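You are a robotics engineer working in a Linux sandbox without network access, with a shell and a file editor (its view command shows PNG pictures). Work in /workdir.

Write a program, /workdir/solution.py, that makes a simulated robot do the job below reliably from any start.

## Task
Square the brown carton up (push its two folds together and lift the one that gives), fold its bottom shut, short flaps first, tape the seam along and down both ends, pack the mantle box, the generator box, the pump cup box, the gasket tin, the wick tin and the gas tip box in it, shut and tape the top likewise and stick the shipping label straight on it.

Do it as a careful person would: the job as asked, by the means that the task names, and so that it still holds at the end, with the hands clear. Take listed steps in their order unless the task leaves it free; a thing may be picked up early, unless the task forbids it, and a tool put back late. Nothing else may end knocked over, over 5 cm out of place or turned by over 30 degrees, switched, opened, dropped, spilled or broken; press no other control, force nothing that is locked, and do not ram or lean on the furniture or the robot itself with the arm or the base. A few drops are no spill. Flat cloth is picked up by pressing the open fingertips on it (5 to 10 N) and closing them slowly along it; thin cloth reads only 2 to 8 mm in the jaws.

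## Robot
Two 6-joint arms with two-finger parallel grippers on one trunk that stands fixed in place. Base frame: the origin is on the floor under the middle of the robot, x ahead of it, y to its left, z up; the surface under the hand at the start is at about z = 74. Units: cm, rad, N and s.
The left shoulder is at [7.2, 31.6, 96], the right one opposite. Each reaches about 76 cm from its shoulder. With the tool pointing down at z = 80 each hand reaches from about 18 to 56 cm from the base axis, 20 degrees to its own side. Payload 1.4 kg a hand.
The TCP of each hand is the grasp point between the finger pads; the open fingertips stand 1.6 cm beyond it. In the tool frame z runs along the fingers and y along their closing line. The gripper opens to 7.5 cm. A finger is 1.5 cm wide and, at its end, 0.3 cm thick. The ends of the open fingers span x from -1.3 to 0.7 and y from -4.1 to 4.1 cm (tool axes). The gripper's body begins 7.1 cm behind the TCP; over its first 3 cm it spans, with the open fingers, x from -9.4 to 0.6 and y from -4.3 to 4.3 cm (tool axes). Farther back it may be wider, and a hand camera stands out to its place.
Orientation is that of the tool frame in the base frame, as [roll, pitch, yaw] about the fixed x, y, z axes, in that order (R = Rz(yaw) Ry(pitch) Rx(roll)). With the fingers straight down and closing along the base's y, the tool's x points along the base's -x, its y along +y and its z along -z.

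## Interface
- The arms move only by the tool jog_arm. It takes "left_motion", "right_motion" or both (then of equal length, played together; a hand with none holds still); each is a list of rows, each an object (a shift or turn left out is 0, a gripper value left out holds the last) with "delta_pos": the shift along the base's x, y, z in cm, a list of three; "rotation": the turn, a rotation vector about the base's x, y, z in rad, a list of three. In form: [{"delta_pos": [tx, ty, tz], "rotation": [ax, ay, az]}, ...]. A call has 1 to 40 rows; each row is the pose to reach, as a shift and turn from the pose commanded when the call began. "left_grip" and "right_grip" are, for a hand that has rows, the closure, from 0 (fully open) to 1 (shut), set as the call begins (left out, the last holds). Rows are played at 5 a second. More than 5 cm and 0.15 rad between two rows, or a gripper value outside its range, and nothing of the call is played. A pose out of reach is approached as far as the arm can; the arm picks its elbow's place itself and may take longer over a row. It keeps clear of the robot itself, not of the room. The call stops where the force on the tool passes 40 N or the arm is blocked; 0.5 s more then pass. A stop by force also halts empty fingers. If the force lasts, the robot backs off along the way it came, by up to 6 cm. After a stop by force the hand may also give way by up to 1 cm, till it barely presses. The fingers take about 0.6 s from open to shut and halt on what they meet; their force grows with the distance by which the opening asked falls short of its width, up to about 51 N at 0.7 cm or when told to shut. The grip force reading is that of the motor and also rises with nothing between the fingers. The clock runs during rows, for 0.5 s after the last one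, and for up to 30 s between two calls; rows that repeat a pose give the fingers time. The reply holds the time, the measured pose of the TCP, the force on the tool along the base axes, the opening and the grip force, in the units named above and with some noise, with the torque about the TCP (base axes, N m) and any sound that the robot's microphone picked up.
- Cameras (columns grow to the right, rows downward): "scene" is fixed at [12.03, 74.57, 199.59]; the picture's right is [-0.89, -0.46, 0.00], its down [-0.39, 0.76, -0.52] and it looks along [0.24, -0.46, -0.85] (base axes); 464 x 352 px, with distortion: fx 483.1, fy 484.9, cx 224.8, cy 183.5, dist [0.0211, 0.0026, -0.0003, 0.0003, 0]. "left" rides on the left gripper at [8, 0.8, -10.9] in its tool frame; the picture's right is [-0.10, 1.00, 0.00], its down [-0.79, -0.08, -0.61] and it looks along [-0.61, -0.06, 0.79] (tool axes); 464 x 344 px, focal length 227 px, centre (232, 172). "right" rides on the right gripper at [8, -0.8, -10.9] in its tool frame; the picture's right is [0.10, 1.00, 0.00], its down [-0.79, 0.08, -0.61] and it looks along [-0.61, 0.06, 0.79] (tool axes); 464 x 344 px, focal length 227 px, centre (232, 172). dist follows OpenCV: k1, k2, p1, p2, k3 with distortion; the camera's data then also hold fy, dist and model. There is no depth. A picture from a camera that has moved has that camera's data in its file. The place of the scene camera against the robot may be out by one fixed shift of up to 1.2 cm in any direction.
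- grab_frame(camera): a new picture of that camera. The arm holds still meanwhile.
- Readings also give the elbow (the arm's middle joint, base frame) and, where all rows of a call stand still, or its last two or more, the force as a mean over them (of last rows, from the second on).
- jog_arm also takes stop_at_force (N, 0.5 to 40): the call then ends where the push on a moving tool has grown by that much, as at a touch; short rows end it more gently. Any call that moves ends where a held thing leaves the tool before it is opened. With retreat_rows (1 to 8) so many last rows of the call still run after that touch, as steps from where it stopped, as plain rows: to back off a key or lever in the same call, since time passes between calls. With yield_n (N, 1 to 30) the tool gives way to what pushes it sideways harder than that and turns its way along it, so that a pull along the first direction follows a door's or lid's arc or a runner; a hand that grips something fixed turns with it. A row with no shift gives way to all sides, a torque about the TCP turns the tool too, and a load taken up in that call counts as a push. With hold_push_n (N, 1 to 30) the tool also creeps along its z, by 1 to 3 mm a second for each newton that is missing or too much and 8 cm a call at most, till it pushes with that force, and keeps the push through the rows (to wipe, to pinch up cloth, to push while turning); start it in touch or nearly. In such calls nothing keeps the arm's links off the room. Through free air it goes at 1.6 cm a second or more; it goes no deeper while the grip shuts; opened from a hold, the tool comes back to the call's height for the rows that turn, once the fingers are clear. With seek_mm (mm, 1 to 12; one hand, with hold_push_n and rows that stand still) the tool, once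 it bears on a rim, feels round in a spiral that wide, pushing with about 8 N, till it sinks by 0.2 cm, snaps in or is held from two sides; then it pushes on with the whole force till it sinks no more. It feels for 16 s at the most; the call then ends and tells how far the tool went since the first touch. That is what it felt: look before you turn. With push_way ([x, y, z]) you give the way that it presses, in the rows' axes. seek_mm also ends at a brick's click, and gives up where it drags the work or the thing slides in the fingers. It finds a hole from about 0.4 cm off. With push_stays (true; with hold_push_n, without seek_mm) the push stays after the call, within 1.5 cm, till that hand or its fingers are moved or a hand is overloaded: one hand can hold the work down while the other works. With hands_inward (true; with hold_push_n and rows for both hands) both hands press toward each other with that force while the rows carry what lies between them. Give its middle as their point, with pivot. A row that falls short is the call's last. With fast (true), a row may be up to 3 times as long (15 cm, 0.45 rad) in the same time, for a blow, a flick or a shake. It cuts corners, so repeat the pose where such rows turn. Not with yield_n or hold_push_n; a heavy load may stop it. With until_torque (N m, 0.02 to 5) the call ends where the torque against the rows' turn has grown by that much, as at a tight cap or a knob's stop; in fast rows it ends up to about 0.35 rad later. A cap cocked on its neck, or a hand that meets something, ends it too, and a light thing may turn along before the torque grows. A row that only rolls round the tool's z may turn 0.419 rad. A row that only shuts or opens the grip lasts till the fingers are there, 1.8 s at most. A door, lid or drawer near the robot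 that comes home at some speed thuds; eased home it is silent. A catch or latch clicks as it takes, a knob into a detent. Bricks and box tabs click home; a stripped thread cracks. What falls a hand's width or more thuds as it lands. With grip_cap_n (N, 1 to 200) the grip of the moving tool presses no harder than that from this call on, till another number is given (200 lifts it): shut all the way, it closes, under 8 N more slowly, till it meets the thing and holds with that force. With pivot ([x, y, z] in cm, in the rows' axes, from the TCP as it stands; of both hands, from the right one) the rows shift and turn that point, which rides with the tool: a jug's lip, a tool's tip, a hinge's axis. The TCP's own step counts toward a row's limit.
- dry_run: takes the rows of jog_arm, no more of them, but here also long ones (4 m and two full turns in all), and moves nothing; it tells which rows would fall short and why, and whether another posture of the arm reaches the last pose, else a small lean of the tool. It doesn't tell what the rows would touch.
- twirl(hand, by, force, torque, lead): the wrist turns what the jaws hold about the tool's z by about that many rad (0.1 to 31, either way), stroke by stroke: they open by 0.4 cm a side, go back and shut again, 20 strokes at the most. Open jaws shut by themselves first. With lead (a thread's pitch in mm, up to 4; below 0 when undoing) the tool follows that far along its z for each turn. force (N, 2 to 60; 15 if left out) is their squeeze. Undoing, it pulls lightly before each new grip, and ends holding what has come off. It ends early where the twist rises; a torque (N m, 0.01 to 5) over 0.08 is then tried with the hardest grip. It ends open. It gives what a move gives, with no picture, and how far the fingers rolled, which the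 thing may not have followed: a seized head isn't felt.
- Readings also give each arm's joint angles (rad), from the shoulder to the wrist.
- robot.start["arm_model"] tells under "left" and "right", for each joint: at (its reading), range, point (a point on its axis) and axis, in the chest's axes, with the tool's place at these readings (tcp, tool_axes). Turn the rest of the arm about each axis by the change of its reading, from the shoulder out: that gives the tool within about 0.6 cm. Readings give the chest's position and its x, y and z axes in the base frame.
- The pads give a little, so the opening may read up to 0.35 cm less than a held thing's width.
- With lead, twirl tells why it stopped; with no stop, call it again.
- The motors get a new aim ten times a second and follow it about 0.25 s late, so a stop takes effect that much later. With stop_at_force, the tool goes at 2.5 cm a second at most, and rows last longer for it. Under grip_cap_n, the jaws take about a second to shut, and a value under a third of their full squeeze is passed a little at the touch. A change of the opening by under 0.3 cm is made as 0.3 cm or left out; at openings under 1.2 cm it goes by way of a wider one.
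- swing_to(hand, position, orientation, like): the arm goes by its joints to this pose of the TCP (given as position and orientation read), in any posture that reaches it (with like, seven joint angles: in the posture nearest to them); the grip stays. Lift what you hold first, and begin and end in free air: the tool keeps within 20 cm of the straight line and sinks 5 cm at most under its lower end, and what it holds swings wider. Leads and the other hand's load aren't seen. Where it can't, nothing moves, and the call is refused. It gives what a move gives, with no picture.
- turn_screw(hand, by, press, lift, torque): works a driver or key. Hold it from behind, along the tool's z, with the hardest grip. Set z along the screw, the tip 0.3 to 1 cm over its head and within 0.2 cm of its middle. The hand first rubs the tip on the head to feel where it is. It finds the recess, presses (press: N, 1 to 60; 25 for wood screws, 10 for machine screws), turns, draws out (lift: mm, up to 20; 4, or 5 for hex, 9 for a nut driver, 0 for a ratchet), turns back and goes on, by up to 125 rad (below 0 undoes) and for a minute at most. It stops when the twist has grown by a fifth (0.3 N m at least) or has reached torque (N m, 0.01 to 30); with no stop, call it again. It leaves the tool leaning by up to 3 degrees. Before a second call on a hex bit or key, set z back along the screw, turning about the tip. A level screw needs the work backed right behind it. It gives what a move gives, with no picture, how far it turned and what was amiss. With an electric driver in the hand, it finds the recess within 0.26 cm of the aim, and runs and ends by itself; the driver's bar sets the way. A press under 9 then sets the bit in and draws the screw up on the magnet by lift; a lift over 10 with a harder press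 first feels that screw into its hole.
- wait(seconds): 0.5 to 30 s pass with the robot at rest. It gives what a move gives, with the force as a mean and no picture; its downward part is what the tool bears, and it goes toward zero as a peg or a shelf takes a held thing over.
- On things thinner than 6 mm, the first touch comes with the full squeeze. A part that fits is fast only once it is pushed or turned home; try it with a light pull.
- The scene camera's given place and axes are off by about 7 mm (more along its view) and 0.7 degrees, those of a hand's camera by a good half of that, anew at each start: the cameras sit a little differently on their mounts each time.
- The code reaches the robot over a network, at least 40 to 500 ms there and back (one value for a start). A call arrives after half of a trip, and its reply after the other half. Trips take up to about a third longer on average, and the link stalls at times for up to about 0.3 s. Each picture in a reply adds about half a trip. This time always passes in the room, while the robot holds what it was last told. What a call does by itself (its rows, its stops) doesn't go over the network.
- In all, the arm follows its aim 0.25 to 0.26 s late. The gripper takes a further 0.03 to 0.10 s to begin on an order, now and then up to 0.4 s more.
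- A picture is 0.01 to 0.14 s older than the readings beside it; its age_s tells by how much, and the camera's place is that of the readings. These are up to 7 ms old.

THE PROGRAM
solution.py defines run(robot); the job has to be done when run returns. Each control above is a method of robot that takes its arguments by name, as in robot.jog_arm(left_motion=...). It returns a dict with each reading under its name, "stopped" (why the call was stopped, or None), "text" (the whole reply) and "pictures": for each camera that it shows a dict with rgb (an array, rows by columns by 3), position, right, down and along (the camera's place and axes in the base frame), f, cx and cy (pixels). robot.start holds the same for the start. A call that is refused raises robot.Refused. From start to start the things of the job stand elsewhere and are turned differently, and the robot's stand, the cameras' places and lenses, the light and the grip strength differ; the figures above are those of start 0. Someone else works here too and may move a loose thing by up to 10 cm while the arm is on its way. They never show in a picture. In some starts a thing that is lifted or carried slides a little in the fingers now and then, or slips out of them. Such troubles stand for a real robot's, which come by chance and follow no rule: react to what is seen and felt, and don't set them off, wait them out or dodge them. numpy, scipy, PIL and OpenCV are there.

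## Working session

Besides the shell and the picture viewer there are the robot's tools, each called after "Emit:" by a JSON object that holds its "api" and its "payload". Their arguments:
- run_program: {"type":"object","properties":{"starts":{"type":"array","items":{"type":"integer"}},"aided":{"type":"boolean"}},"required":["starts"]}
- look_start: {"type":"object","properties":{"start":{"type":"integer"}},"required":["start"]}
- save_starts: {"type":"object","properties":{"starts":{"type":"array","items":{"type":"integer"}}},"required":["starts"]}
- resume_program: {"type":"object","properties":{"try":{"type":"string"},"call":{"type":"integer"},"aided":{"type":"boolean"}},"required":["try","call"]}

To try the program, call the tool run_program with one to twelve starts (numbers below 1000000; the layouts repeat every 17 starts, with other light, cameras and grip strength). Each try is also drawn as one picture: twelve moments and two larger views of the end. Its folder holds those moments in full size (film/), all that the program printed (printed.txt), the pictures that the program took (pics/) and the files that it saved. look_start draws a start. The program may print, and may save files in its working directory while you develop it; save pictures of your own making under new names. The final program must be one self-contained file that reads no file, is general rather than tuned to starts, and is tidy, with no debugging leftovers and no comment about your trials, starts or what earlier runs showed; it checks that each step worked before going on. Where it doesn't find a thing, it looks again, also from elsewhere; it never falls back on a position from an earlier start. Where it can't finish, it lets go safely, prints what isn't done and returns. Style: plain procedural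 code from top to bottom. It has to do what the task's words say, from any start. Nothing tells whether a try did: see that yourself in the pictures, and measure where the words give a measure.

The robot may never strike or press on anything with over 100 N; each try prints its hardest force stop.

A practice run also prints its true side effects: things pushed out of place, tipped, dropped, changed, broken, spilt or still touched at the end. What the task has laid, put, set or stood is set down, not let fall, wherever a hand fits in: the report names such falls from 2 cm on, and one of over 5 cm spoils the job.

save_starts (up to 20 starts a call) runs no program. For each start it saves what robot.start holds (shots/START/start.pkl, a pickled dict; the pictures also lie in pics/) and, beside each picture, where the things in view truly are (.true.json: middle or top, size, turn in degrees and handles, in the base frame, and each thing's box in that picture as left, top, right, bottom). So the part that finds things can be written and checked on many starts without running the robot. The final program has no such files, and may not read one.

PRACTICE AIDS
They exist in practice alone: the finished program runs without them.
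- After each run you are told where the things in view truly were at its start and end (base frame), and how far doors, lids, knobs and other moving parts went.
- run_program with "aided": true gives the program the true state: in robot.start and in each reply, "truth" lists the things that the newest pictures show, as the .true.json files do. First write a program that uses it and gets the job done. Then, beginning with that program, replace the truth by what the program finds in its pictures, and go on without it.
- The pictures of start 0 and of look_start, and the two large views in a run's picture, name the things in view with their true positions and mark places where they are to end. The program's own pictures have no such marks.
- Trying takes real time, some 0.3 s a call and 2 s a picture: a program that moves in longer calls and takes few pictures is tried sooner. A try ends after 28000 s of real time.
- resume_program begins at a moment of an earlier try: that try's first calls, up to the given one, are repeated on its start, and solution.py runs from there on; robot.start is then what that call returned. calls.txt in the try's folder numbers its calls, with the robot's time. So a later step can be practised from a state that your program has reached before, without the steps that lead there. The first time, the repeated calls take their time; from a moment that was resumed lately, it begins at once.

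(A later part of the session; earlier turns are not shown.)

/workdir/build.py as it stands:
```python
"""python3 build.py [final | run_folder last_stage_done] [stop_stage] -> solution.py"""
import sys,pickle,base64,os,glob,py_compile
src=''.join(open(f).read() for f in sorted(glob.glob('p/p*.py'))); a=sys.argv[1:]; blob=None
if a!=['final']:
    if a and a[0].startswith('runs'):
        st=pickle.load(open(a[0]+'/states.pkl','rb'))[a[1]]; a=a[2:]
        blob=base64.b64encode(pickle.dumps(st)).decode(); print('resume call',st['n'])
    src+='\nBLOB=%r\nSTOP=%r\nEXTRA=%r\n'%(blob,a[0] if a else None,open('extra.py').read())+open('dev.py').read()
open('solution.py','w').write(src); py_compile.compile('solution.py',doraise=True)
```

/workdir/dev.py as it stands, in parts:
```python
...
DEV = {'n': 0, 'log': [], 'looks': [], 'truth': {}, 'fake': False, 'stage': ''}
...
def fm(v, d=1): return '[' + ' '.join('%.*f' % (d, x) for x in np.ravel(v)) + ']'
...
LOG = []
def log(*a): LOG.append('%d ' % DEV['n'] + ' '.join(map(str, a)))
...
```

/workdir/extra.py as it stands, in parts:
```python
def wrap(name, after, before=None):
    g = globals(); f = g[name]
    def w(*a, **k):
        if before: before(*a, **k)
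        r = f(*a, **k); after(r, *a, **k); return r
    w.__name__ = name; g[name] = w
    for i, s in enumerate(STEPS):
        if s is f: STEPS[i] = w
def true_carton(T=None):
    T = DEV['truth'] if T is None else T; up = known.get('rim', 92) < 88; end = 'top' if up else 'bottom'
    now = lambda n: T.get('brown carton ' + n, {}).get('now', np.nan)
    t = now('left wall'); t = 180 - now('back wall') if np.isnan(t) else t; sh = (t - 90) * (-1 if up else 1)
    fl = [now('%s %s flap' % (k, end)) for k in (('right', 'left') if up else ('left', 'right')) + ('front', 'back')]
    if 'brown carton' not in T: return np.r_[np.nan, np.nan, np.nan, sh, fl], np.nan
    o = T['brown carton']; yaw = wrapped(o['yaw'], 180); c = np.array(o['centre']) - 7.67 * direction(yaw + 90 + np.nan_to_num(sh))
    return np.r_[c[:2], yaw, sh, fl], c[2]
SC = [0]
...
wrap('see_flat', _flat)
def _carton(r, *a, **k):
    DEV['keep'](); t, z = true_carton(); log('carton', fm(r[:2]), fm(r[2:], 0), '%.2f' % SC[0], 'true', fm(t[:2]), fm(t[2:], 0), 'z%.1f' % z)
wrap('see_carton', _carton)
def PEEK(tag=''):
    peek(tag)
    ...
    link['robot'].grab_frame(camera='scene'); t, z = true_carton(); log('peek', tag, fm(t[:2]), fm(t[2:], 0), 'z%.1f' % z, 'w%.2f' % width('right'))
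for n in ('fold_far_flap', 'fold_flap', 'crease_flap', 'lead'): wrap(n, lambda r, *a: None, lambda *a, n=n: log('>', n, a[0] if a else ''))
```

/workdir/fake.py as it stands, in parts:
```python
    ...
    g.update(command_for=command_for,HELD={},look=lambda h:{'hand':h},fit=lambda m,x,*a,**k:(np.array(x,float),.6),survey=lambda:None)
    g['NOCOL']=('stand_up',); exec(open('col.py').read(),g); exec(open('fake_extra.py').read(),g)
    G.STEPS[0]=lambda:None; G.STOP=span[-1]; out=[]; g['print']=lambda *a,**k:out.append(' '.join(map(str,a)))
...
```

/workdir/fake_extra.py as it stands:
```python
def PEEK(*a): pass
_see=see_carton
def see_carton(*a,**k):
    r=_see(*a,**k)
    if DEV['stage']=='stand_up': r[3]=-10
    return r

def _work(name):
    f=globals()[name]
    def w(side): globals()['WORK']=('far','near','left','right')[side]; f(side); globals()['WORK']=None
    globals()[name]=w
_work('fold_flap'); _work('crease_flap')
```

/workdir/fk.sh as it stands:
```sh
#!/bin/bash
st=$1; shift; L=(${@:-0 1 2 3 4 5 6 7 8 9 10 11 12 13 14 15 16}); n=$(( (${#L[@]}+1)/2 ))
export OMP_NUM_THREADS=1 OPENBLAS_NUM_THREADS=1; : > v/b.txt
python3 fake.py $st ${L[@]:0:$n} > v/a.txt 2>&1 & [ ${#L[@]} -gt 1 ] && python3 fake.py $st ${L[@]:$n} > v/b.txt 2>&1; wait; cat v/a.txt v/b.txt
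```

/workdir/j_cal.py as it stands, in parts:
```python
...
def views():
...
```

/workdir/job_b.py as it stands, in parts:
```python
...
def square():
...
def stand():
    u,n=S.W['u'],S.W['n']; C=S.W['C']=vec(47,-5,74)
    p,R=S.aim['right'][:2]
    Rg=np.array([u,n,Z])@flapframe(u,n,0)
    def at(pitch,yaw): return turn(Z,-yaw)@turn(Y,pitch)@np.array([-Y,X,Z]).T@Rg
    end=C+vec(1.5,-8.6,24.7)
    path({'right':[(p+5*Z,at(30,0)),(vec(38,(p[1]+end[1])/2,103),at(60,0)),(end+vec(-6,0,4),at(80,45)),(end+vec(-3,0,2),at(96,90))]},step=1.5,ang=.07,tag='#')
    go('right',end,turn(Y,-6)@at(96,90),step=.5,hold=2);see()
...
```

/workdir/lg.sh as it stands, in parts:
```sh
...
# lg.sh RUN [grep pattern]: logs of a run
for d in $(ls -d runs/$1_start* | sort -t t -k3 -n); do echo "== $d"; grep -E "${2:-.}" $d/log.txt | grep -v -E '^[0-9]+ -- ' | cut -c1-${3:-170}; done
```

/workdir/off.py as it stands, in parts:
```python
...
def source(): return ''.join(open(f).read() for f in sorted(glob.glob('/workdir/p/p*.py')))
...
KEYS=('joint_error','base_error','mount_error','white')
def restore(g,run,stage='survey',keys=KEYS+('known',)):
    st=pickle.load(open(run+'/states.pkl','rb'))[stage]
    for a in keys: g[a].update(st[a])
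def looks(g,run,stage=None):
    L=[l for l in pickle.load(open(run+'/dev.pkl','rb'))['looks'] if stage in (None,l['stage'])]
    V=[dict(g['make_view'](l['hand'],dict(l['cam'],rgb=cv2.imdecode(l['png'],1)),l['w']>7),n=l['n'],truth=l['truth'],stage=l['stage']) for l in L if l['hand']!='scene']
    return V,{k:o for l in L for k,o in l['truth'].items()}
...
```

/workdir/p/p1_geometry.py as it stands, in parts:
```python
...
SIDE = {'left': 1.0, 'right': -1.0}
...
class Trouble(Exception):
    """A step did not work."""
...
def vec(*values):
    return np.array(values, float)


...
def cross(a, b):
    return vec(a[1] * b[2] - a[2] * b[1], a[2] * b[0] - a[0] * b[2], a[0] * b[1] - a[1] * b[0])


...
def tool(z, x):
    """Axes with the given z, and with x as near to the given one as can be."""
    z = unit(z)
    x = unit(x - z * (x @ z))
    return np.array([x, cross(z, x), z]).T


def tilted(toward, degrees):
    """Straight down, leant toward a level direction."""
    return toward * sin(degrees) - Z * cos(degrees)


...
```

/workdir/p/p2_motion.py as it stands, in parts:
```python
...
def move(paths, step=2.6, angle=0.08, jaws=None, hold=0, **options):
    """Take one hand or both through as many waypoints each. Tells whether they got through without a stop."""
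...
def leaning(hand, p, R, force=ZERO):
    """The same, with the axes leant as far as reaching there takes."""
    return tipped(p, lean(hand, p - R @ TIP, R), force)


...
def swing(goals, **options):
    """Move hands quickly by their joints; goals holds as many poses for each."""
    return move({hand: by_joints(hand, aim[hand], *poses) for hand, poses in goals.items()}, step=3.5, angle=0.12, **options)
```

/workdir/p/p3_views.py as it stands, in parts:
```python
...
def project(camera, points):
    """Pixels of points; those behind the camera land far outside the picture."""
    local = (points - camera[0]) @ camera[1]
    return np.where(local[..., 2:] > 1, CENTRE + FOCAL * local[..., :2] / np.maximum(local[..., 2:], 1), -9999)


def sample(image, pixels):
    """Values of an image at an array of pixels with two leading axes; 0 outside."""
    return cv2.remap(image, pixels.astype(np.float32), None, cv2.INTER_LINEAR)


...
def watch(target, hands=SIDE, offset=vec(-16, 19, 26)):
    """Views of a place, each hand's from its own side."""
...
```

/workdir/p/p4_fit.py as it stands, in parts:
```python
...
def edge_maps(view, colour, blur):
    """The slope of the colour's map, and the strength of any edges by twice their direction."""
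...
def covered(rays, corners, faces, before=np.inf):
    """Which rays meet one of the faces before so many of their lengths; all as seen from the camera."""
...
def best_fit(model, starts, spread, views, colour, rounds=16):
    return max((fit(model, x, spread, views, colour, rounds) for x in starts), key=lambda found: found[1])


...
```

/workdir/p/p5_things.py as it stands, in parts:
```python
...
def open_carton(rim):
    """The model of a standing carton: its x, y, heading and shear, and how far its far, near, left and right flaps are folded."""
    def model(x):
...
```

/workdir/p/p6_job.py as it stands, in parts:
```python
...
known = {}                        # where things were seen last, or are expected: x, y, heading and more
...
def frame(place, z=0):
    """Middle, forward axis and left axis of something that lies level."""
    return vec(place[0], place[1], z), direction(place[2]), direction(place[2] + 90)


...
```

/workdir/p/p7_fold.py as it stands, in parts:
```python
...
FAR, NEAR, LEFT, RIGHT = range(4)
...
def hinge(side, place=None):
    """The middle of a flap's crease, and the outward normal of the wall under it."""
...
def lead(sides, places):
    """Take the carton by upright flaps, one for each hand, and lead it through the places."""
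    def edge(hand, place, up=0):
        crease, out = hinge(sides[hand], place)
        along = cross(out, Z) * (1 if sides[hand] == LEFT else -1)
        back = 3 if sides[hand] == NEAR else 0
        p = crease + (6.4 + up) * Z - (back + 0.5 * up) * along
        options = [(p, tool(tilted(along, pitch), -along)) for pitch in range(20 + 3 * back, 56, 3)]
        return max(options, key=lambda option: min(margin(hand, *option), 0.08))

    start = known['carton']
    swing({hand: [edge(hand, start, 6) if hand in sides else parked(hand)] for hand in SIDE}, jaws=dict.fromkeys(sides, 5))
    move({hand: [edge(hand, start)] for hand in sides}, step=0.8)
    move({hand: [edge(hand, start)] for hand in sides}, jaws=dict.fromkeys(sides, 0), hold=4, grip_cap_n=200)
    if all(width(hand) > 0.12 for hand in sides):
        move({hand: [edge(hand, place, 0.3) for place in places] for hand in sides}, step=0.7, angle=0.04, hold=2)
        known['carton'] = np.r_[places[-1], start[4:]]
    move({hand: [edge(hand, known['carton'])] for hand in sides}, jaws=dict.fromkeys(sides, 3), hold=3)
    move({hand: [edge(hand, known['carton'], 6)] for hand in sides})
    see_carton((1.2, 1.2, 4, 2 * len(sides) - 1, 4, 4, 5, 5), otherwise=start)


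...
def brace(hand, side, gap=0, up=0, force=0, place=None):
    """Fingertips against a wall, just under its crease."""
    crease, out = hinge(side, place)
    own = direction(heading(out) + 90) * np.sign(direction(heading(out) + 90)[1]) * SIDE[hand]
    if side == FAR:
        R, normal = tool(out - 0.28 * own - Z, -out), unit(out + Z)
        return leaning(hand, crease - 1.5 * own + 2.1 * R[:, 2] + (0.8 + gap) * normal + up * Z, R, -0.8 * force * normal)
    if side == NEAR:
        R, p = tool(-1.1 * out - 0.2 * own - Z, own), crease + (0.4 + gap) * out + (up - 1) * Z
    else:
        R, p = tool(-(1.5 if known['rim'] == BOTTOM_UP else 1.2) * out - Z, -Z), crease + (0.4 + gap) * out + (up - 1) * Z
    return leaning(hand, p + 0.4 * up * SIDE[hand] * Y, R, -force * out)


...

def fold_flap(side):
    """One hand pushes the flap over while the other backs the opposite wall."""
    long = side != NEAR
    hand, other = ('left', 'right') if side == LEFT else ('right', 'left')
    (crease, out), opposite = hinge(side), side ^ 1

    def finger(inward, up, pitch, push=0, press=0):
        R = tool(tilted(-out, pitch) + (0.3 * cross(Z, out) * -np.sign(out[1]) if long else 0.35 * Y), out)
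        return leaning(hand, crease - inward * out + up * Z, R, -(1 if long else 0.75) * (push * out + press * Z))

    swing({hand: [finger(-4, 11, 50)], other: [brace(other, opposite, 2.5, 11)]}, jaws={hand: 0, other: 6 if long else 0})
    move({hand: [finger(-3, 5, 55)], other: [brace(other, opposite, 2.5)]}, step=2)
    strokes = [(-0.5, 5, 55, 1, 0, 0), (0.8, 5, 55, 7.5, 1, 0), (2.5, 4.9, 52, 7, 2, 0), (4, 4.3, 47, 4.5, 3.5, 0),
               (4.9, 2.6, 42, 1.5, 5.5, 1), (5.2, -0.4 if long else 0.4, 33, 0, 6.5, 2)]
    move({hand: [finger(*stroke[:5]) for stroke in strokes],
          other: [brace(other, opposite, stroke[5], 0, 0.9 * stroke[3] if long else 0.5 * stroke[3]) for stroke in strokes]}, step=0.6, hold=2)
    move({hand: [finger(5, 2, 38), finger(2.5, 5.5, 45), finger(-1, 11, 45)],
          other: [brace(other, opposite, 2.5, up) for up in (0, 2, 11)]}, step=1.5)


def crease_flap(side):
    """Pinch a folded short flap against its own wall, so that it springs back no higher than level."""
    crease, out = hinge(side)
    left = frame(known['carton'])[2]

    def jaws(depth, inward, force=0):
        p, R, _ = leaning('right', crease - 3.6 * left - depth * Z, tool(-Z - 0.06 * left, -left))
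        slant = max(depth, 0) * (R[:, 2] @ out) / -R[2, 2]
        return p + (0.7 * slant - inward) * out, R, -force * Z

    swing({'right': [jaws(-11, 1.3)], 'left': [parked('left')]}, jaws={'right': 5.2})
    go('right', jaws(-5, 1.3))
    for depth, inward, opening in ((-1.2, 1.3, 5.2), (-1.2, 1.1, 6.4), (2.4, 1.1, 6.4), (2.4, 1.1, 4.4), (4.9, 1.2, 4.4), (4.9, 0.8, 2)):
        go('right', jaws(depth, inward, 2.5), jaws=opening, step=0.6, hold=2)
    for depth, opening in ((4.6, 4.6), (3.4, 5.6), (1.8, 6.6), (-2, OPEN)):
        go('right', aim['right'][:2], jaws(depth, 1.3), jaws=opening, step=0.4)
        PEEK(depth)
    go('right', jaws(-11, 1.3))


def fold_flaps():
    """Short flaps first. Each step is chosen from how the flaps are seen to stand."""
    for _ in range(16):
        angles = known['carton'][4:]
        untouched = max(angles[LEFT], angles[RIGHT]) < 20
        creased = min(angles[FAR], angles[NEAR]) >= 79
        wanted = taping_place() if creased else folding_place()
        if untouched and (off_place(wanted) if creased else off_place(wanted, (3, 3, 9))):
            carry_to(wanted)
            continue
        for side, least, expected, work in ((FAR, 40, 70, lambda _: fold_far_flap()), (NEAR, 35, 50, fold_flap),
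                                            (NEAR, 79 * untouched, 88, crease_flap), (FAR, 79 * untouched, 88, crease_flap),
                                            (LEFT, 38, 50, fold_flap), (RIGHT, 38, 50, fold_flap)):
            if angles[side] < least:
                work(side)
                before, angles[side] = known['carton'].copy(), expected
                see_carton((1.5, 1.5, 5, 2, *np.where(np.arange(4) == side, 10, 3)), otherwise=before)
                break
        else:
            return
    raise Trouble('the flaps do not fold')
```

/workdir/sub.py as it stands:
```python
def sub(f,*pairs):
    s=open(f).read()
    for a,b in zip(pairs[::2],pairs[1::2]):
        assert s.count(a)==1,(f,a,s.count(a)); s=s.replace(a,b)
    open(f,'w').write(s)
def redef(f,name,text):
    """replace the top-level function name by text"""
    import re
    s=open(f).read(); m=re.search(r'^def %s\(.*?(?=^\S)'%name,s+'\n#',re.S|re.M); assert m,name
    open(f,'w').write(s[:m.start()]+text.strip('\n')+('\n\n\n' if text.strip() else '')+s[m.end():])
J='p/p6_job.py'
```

View /workdir/v/m.png

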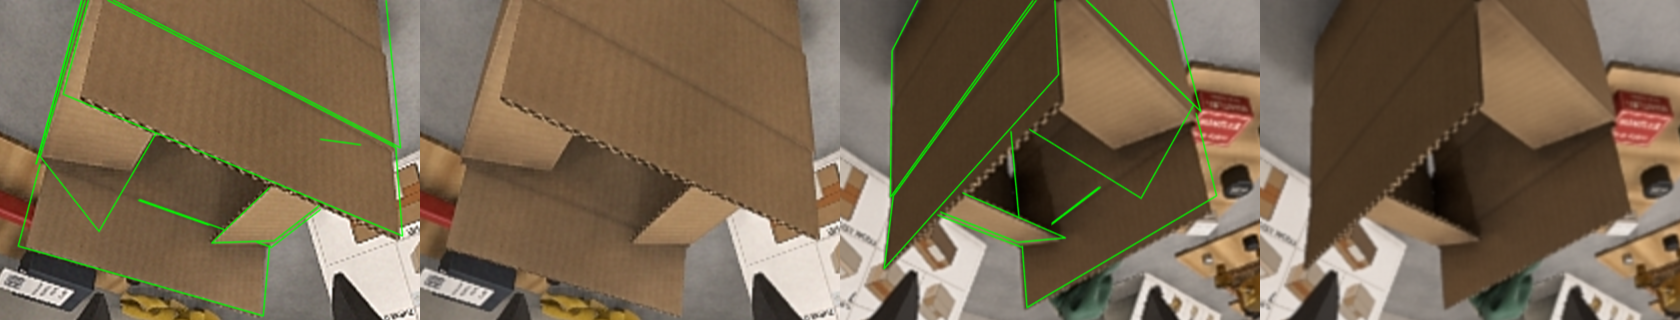

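```bash
cd /workdir; cat > t.py <<'E'
from sub import *
redef('p/p4_fit.py','fit','''
def spots_along(corners, edges, count):
    """About so many points on the edges: for each its two corners, and how far it lies from the first to the second."""
    lengths = [np.linalg.norm(corners[i] - corners[j]) for i, j in edges]
    spots = [(i, j, (k + 0.5) / n) for (i, j), length in zip(edges, lengths)
             for n in [math.ceil(count * length / sum(lengths))] for k in range(n)]
    return [np.array(column) for column in zip(*spots)]


def support(shapes, faces, spots, views, colour, blur):
    """How well the views bear out the edges of each of some like shapes, which is about 1 at best."""
    first, second, part = spots
    along = shapes[:, second] - shapes[:, first]
    points = shapes[:, first] + along * part[:, None]
    scores, count = np.zeros(len(shapes)), len(part) / 8
    for view in views:
        place = view['camera'][0]
        rays, corners = points[0] - place, shapes[0] - place
        seen = (sample(view['free'], project(view['camera'], points[:1]))[0] > 0) & ~covered(rays, corners, faces, 0.985)
        if seen.sum() < 5:
            continue
        across = np.cross(along[0, seen], rays[seen])
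        across *= 0.008 * np.linalg.norm(rays[seen], axis=1, keepdims=True) / np.linalg.norm(across, axis=1, keepdims=True)
        inward = 1.0 * covered(rays[seen] + across, corners, faces) - covered(rays[seen] - across, corners, faces)
        pixels = project(view['camera'], points[:, seen])
        tangent = project(view['camera'], points[:, seen] + 0.01 * along[:, seen]) - pixels
        dx, dy = np.moveaxis(tangent / (np.linalg.norm(tangent, axis=2, keepdims=True) + 1e-9), 2, 0)
        maps = np.moveaxis(sample(edge_maps(view, colour, blur), pixels), 2, 0)
        scores += (inward * (maps[0] * dy - maps[1] * dx) + maps[2] * (dy * dy - dx * dx) - 2 * maps[3] * dx * dy).sum(1) / 2
        count += seen.sum()
    return scores / count


def fit(model, x, spread, views, colour, rounds=16):
    """Fit a model, which maps parameters to corners and faces, to the views. Gives the parameters and their support."""
    x, scatter, random = np.array(x, float), np.diag(np.square(spread)), np.random.default_rng(0)
    prior = x.copy()
    corners, faces = model(x)
    spots = spots_along(corners, sorted({tuple(sorted(pair)) for face in faces for pair in zip(face, face[1:] + face[:1])}), 220)
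    for blur in np.repeat([5, 3, 1.7, 0.8], rounds // 4):
        tries = np.vstack([x, random.multivariate_normal(x, scatter, 50 + 25 * len(x))])
        scores = support(np.array([model(one)[0] for one in tries]), faces, spots, views, colour, blur)
        scores -= 0.004 * (((tries - prior) / spread) ** 2).sum(1)
        best = tries[np.argsort(-scores)[:len(tries) // 10]]
        scatter = 0.3 * scatter + 0.7 * (best - x).T @ (best - x) / len(best)
        x = best.mean(0)
    return x, scores.max()
''')
E
python3 t.py; cat > cset.py <<'E'
from off import *
exec(source()); g=globals(); DEV={'truth':{}}
exec('def true_carton'+open('extra.py').read().split('def true_carton')[1].split('SC = ')[0])
def cases(runs):
    for run in runs:
        restore(g,run,keys=KEYS); V,_=looks(g,run); est={}
        for l in open(run+'/log.txt'):
            if ' carton ' in l: w=l.replace('[',' ').replace(']',' ').split(); est[int(w[0])]=np.array(w[2:10],float)
        for n,e in est.items():
            W=[v for v in V if v['n'] in (n-1,n)]; T={k:o for v in W for k,o in v['truth'].items()}
            rim=91.65 if true_carton(T)[1]>83 else 84.3; known['rim']=rim
            yield run,n,W,e,true_carton(T)[0],rim
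E
cat > t.py <<'E'
from cset import *
import sys
def scan(model,place,side,views,blur):
    A=np.arange(-12,130,4); S=[]
    for a in A:
        x=place.copy(); x[4+side]=a; c,F=model(x); f=F[4+side]
        S.append(support(c[None],F,spots_along(c,list(zip(f[1:],f[2:]+f[:1])),48),views,'tan',blur)[0])
    return A,np.array(S)
out={b:[] for b in (1.2,2,3)}
for run,n,W,e,t,rim in cases(['runs/120_start0','runs/120_start1','runs/120_start27','runs/121_start5','runs/121_start16','runs/121_start3']):
    if n>200 or np.isnan(t).any(): continue
    m=open_carton(rim)
    for b in out:
        for side in range(4):
            A,S=scan(m,e,side,W,b); far=np.abs(A-t[4+side])>14; out[b].append((side,t[4+side],A[S.argmax()],S[~far].max(),S[far].max(),n,int(run.split('start')[1])))
for b,o in out.items():
    o=np.array(o); bad=o[:,3]<o[:,4]; print(b,len(o),'bad',bad.sum(),'true score pct',np.percentile(o[:,3],[5,25,50]),'wrong',np.percentile(o[:,4],[50,90,99])); 
    if b==2: print(o[bad][:25])
E
time python3 t.py
```

```text
1.2 252 bad 11 true score pct [0.14 0.23 0.32] wrong [0.13 0.19 0.25]
2 252 bad 10 true score pct [0.17 0.27 0.38] wrong [0.16 0.23 0.28]
[[  1.    45.8  -12.     0.16   0.19 118.     0.  ]
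 [  1.   100.2   16.     0.2    0.21 131.     0.  ]
 [  1.    89.6  112.     0.09   0.12 183.     0.  ]
 [  1.    89.8  124.     0.09   0.15 190.     0.  ]
 [  1.   102.3   88.     0.2    0.21 122.     1.  ]
 [  1.    86.5  112.     0.11   0.12 183.     1.  ]
 [  1.    87.8  120.     0.08   0.15 190.     1.  ]
 [  1.    86.8  120.     0.12   0.16 181.    27.  ]
 [  1.    85.9    0.     0.26   0.27 133.     3.  ]
 [  1.    90.     0.     0.23   0.28 140.     3.  ]]
3 252 bad 12 true score pct [0.21 0.3  0.43] wrong [0.19 0.27 0.32]
real	0m58.423s
user	0m58.365s
sys	0m0.128s
```

```bash
cd /workdir; cat > t.py <<'E'
from sub import *
F='p/p7_fold.py'
redef(F,'see_carton','''
def see_carton(spread=(1.5, 1.5, 5, 1.5, 3, 3, 3, 3), hands=SIDE):
    """Look where the standing carton is and how its flaps stand."""
    model, views = open_carton(known['rim']), []
    for offset in (vec(-15, 24, 26), vec(-22, 20, 32), vec(-6, 27, 28)):
        views += watch(frame(known['carton'], known['rim'])[0], hands, offset)
        place, score = fit(model, known['carton'], spread, views, 'tan', 24)
        if score < 0.2:
            starts = [known['carton'] + np.r_[x, y, np.zeros(6)] for x in (-7, 0, 7) for y in (-7, 0, 7)]
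            rough = best_fit(model, starts, np.maximum(spread, (3, 3, 10, 0, 0, 0, 0, 0)), views, 'tan', 20)[0]
            place, score = best_fit(model, [place, rough], spread, views, 'tan', 24)
        if score > 0.165:
            known['carton'] = place
            return views
    raise Trouble('the carton is not to be seen')


def see_flap(side, expected):
    """Look how far a flap that was just worked on stands folded."""
    def evidence(angle):
        corners, faces = open_carton(known['rim'])(np.where(np.arange(8) == 4 + side, angle, known['carton']))
        face = faces[4 + side]
        spots = spots_along(corners, list(zip(face[1:], face[2:] + face[:1])), 48)
        return support(corners[None], faces, spots, views, 'tan', 2)[0] + 0.06 * (angle > expected - 12)

    before, known['carton'][4 + side] = known['carton'][4 + side], expected
    views = see_carton()
    known['carton'][4 + side] = max(np.arange(before, expected + 32, 3), key=evidence)
''')
redef(F,'fold_flap','''
def fold_flap(side):
    """One hand pushes the flap over while the other backs the opposite wall."""
    long = side != NEAR
    hand, other = ('left', 'right') if side == LEFT else ('right', 'left')
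    (crease, out), ahead = hinge(side), frame(known['carton'])[1]

    def finger(inward, up, pitch, push=0, press=0):
        if long:                   # a level finger keeps its hold on the flap, so that the carton cannot tip
            R = tool(tilted(-out, pitch) + 0.25 * ahead, ahead - Z)
        else:
            R = tool(tilted(-out, min(pitch, 55)) + 0.35 * Y, out)
        return leaning(hand, crease - inward * out + up * Z, R, -(push * out + press * Z) * (1 if long else 0.7))

    def backing(gap, up=0, push=0):
        return brace(other, side ^ 1, gap, up, push * (0.9 if long else 0.5))

    swing({hand: [finger(-4, 11, 60)], other: [backing(2.5, 11)]}, jaws={hand: 0, other: 6 if long else 0})
    move({hand: [finger(-3, 5, 82)], other: [backing(2.5)]}, step=2)
    strokes = [(-0.5, 5, 82, 1, 0, 0), (0.8, 5, 82, 7.5, 3.5, 0), (2.5, 4.9, 80, 7, 4, 0), (4, 4.3, 68, 4.5, 4.5, 0),
               (4.9, 2.6, 52, 1.5, 5.5, 1), (5.2, -0.4 if long else 0.4, 36, 0, 6.5, 2)]
    move({hand: [finger(*stroke[:5]) for stroke in strokes], other: [backing(stroke[5], 0, stroke[3]) for stroke in strokes]},
         step=0.6, angle=0.05, hold=2)
    move({hand: [finger(5, 2, 38), finger(2.5, 5.5, 45), finger(-1, 11, 45)], other: [backing(2.5, up) for up in (0, 2, 11)]}, step=1.5)
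''')
sub(F,"""                work(side)
                before, angles[side] = known['carton'].copy(), expected
                see_carton((1.5, 1.5, 5, 2, *np.where(np.arange(4) == side, 10, 3)), otherwise=before)
""","""                work(side)
                see_flap(side, expected)
""","4, 4, 5, 5), otherwise=start)","4, 4, 5, 5))","        PEEK(depth)\n","",
"-Z), crease + (0.4 + gap) * out + (up - 1) * Z","-Z), crease + (0.4 + gap) * out + (up - 1.8) * Z")
sub('extra.py',"""def _carton(r, *a, **k):
    DEV['keep'](); t, z = true_carton(); log('carton', fm(r[:2]), fm(r[2:], 0), '%.2f' % SC[0], 'true', fm(t[:2]), fm(t[2:], 0), 'z%.1f' % z)
wrap('see_carton', _carton)""","""def _carton(r, *a, **k):
    if LOG[-1].startswith('%d carton' % DEV['n']): LOG.pop()
    r = known['carton']; DEV['keep'](); t, z = true_carton(); log('carton', fm(r[:2]), fm(r[2:], 0), '%.2f' % SC[0], 'true', fm(t[:2]), fm(t[2:], 0), 'z%.1f' % z)
wrap('see_carton', _carton); wrap('see_flap', _carton)""")
sub('fake_extra.py',"    if DEV['stage']=='stand_up': r[3]=-10\n    return r","    if DEV['stage']=='stand_up': known['carton'][3]=-10\n    return r\ndef see_flap(side,expected): known['carton'][4+side]=expected; see_carton()")
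E
python3 t.py; ./fk.sh true_up:fold_flaps 0 1 10 12; cat > lc.sh <<'E'
#!/bin/bash
# lc.sh RUN [from call]: compact log; est shown only when it differs from the truth
python3 - "$@" <<'P'
import sys,glob,re,numpy as np
for d in sorted(glob.glob('runs/%s_start*'%sys.argv[1]),key=lambda d:int(d.split('start')[1])):
    o=[]
    for l in open(d+'/log.txt'):
        n,l=l.strip().split(' ',1)
        if int(n)<int((sys.argv+[0])[2]): continue
        if l.startswith('carton'):
            w=l.replace('[',' ').replace(']',' ').split(); e=np.array(w[1:9],float); t=np.array(w[11:19],float)
            bad=(np.abs(e-t)>(.7,.7,3,4,14,14,10,10)).any() or float(w[9])<.18
            l=l[7:] if bad else '(%.1f %.1f %.0f %.0f)'%tuple(t[:4])+' '.join('%.0f'%a for a in t[4:])
        elif l.startswith('flat'): l='flat'
        elif l.startswith('>'): l=l.replace('_flap','').replace("{'",'').replace("'",'').replace('}','').replace(' ','')
        elif l.startswith('--'): l='\n '+l[3:] if len(sys.argv)>3 else l[3:].upper()
        o.append((n+':' if l[0] in '([!' else '')+l[:130])
    print('==',d.split('start')[1],' '.join(o))
P
E
chmod +x lc.sh; python3 build.py runs/121_start16 142
```

```text
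0 DONE 83 0 | fold_flap box 0.42 r body-right[33 -7 95]
1 DONE 84 0 | fold_flap box 0.42 r body-right[38 -3 95]
10 DONE 90 0 | fold_flap box 0.42 r body-right[37 -4 95]
12 DONE 83 0 | fold_flap box 0.42 r body-right[34 -5 95]
resume call 142
```

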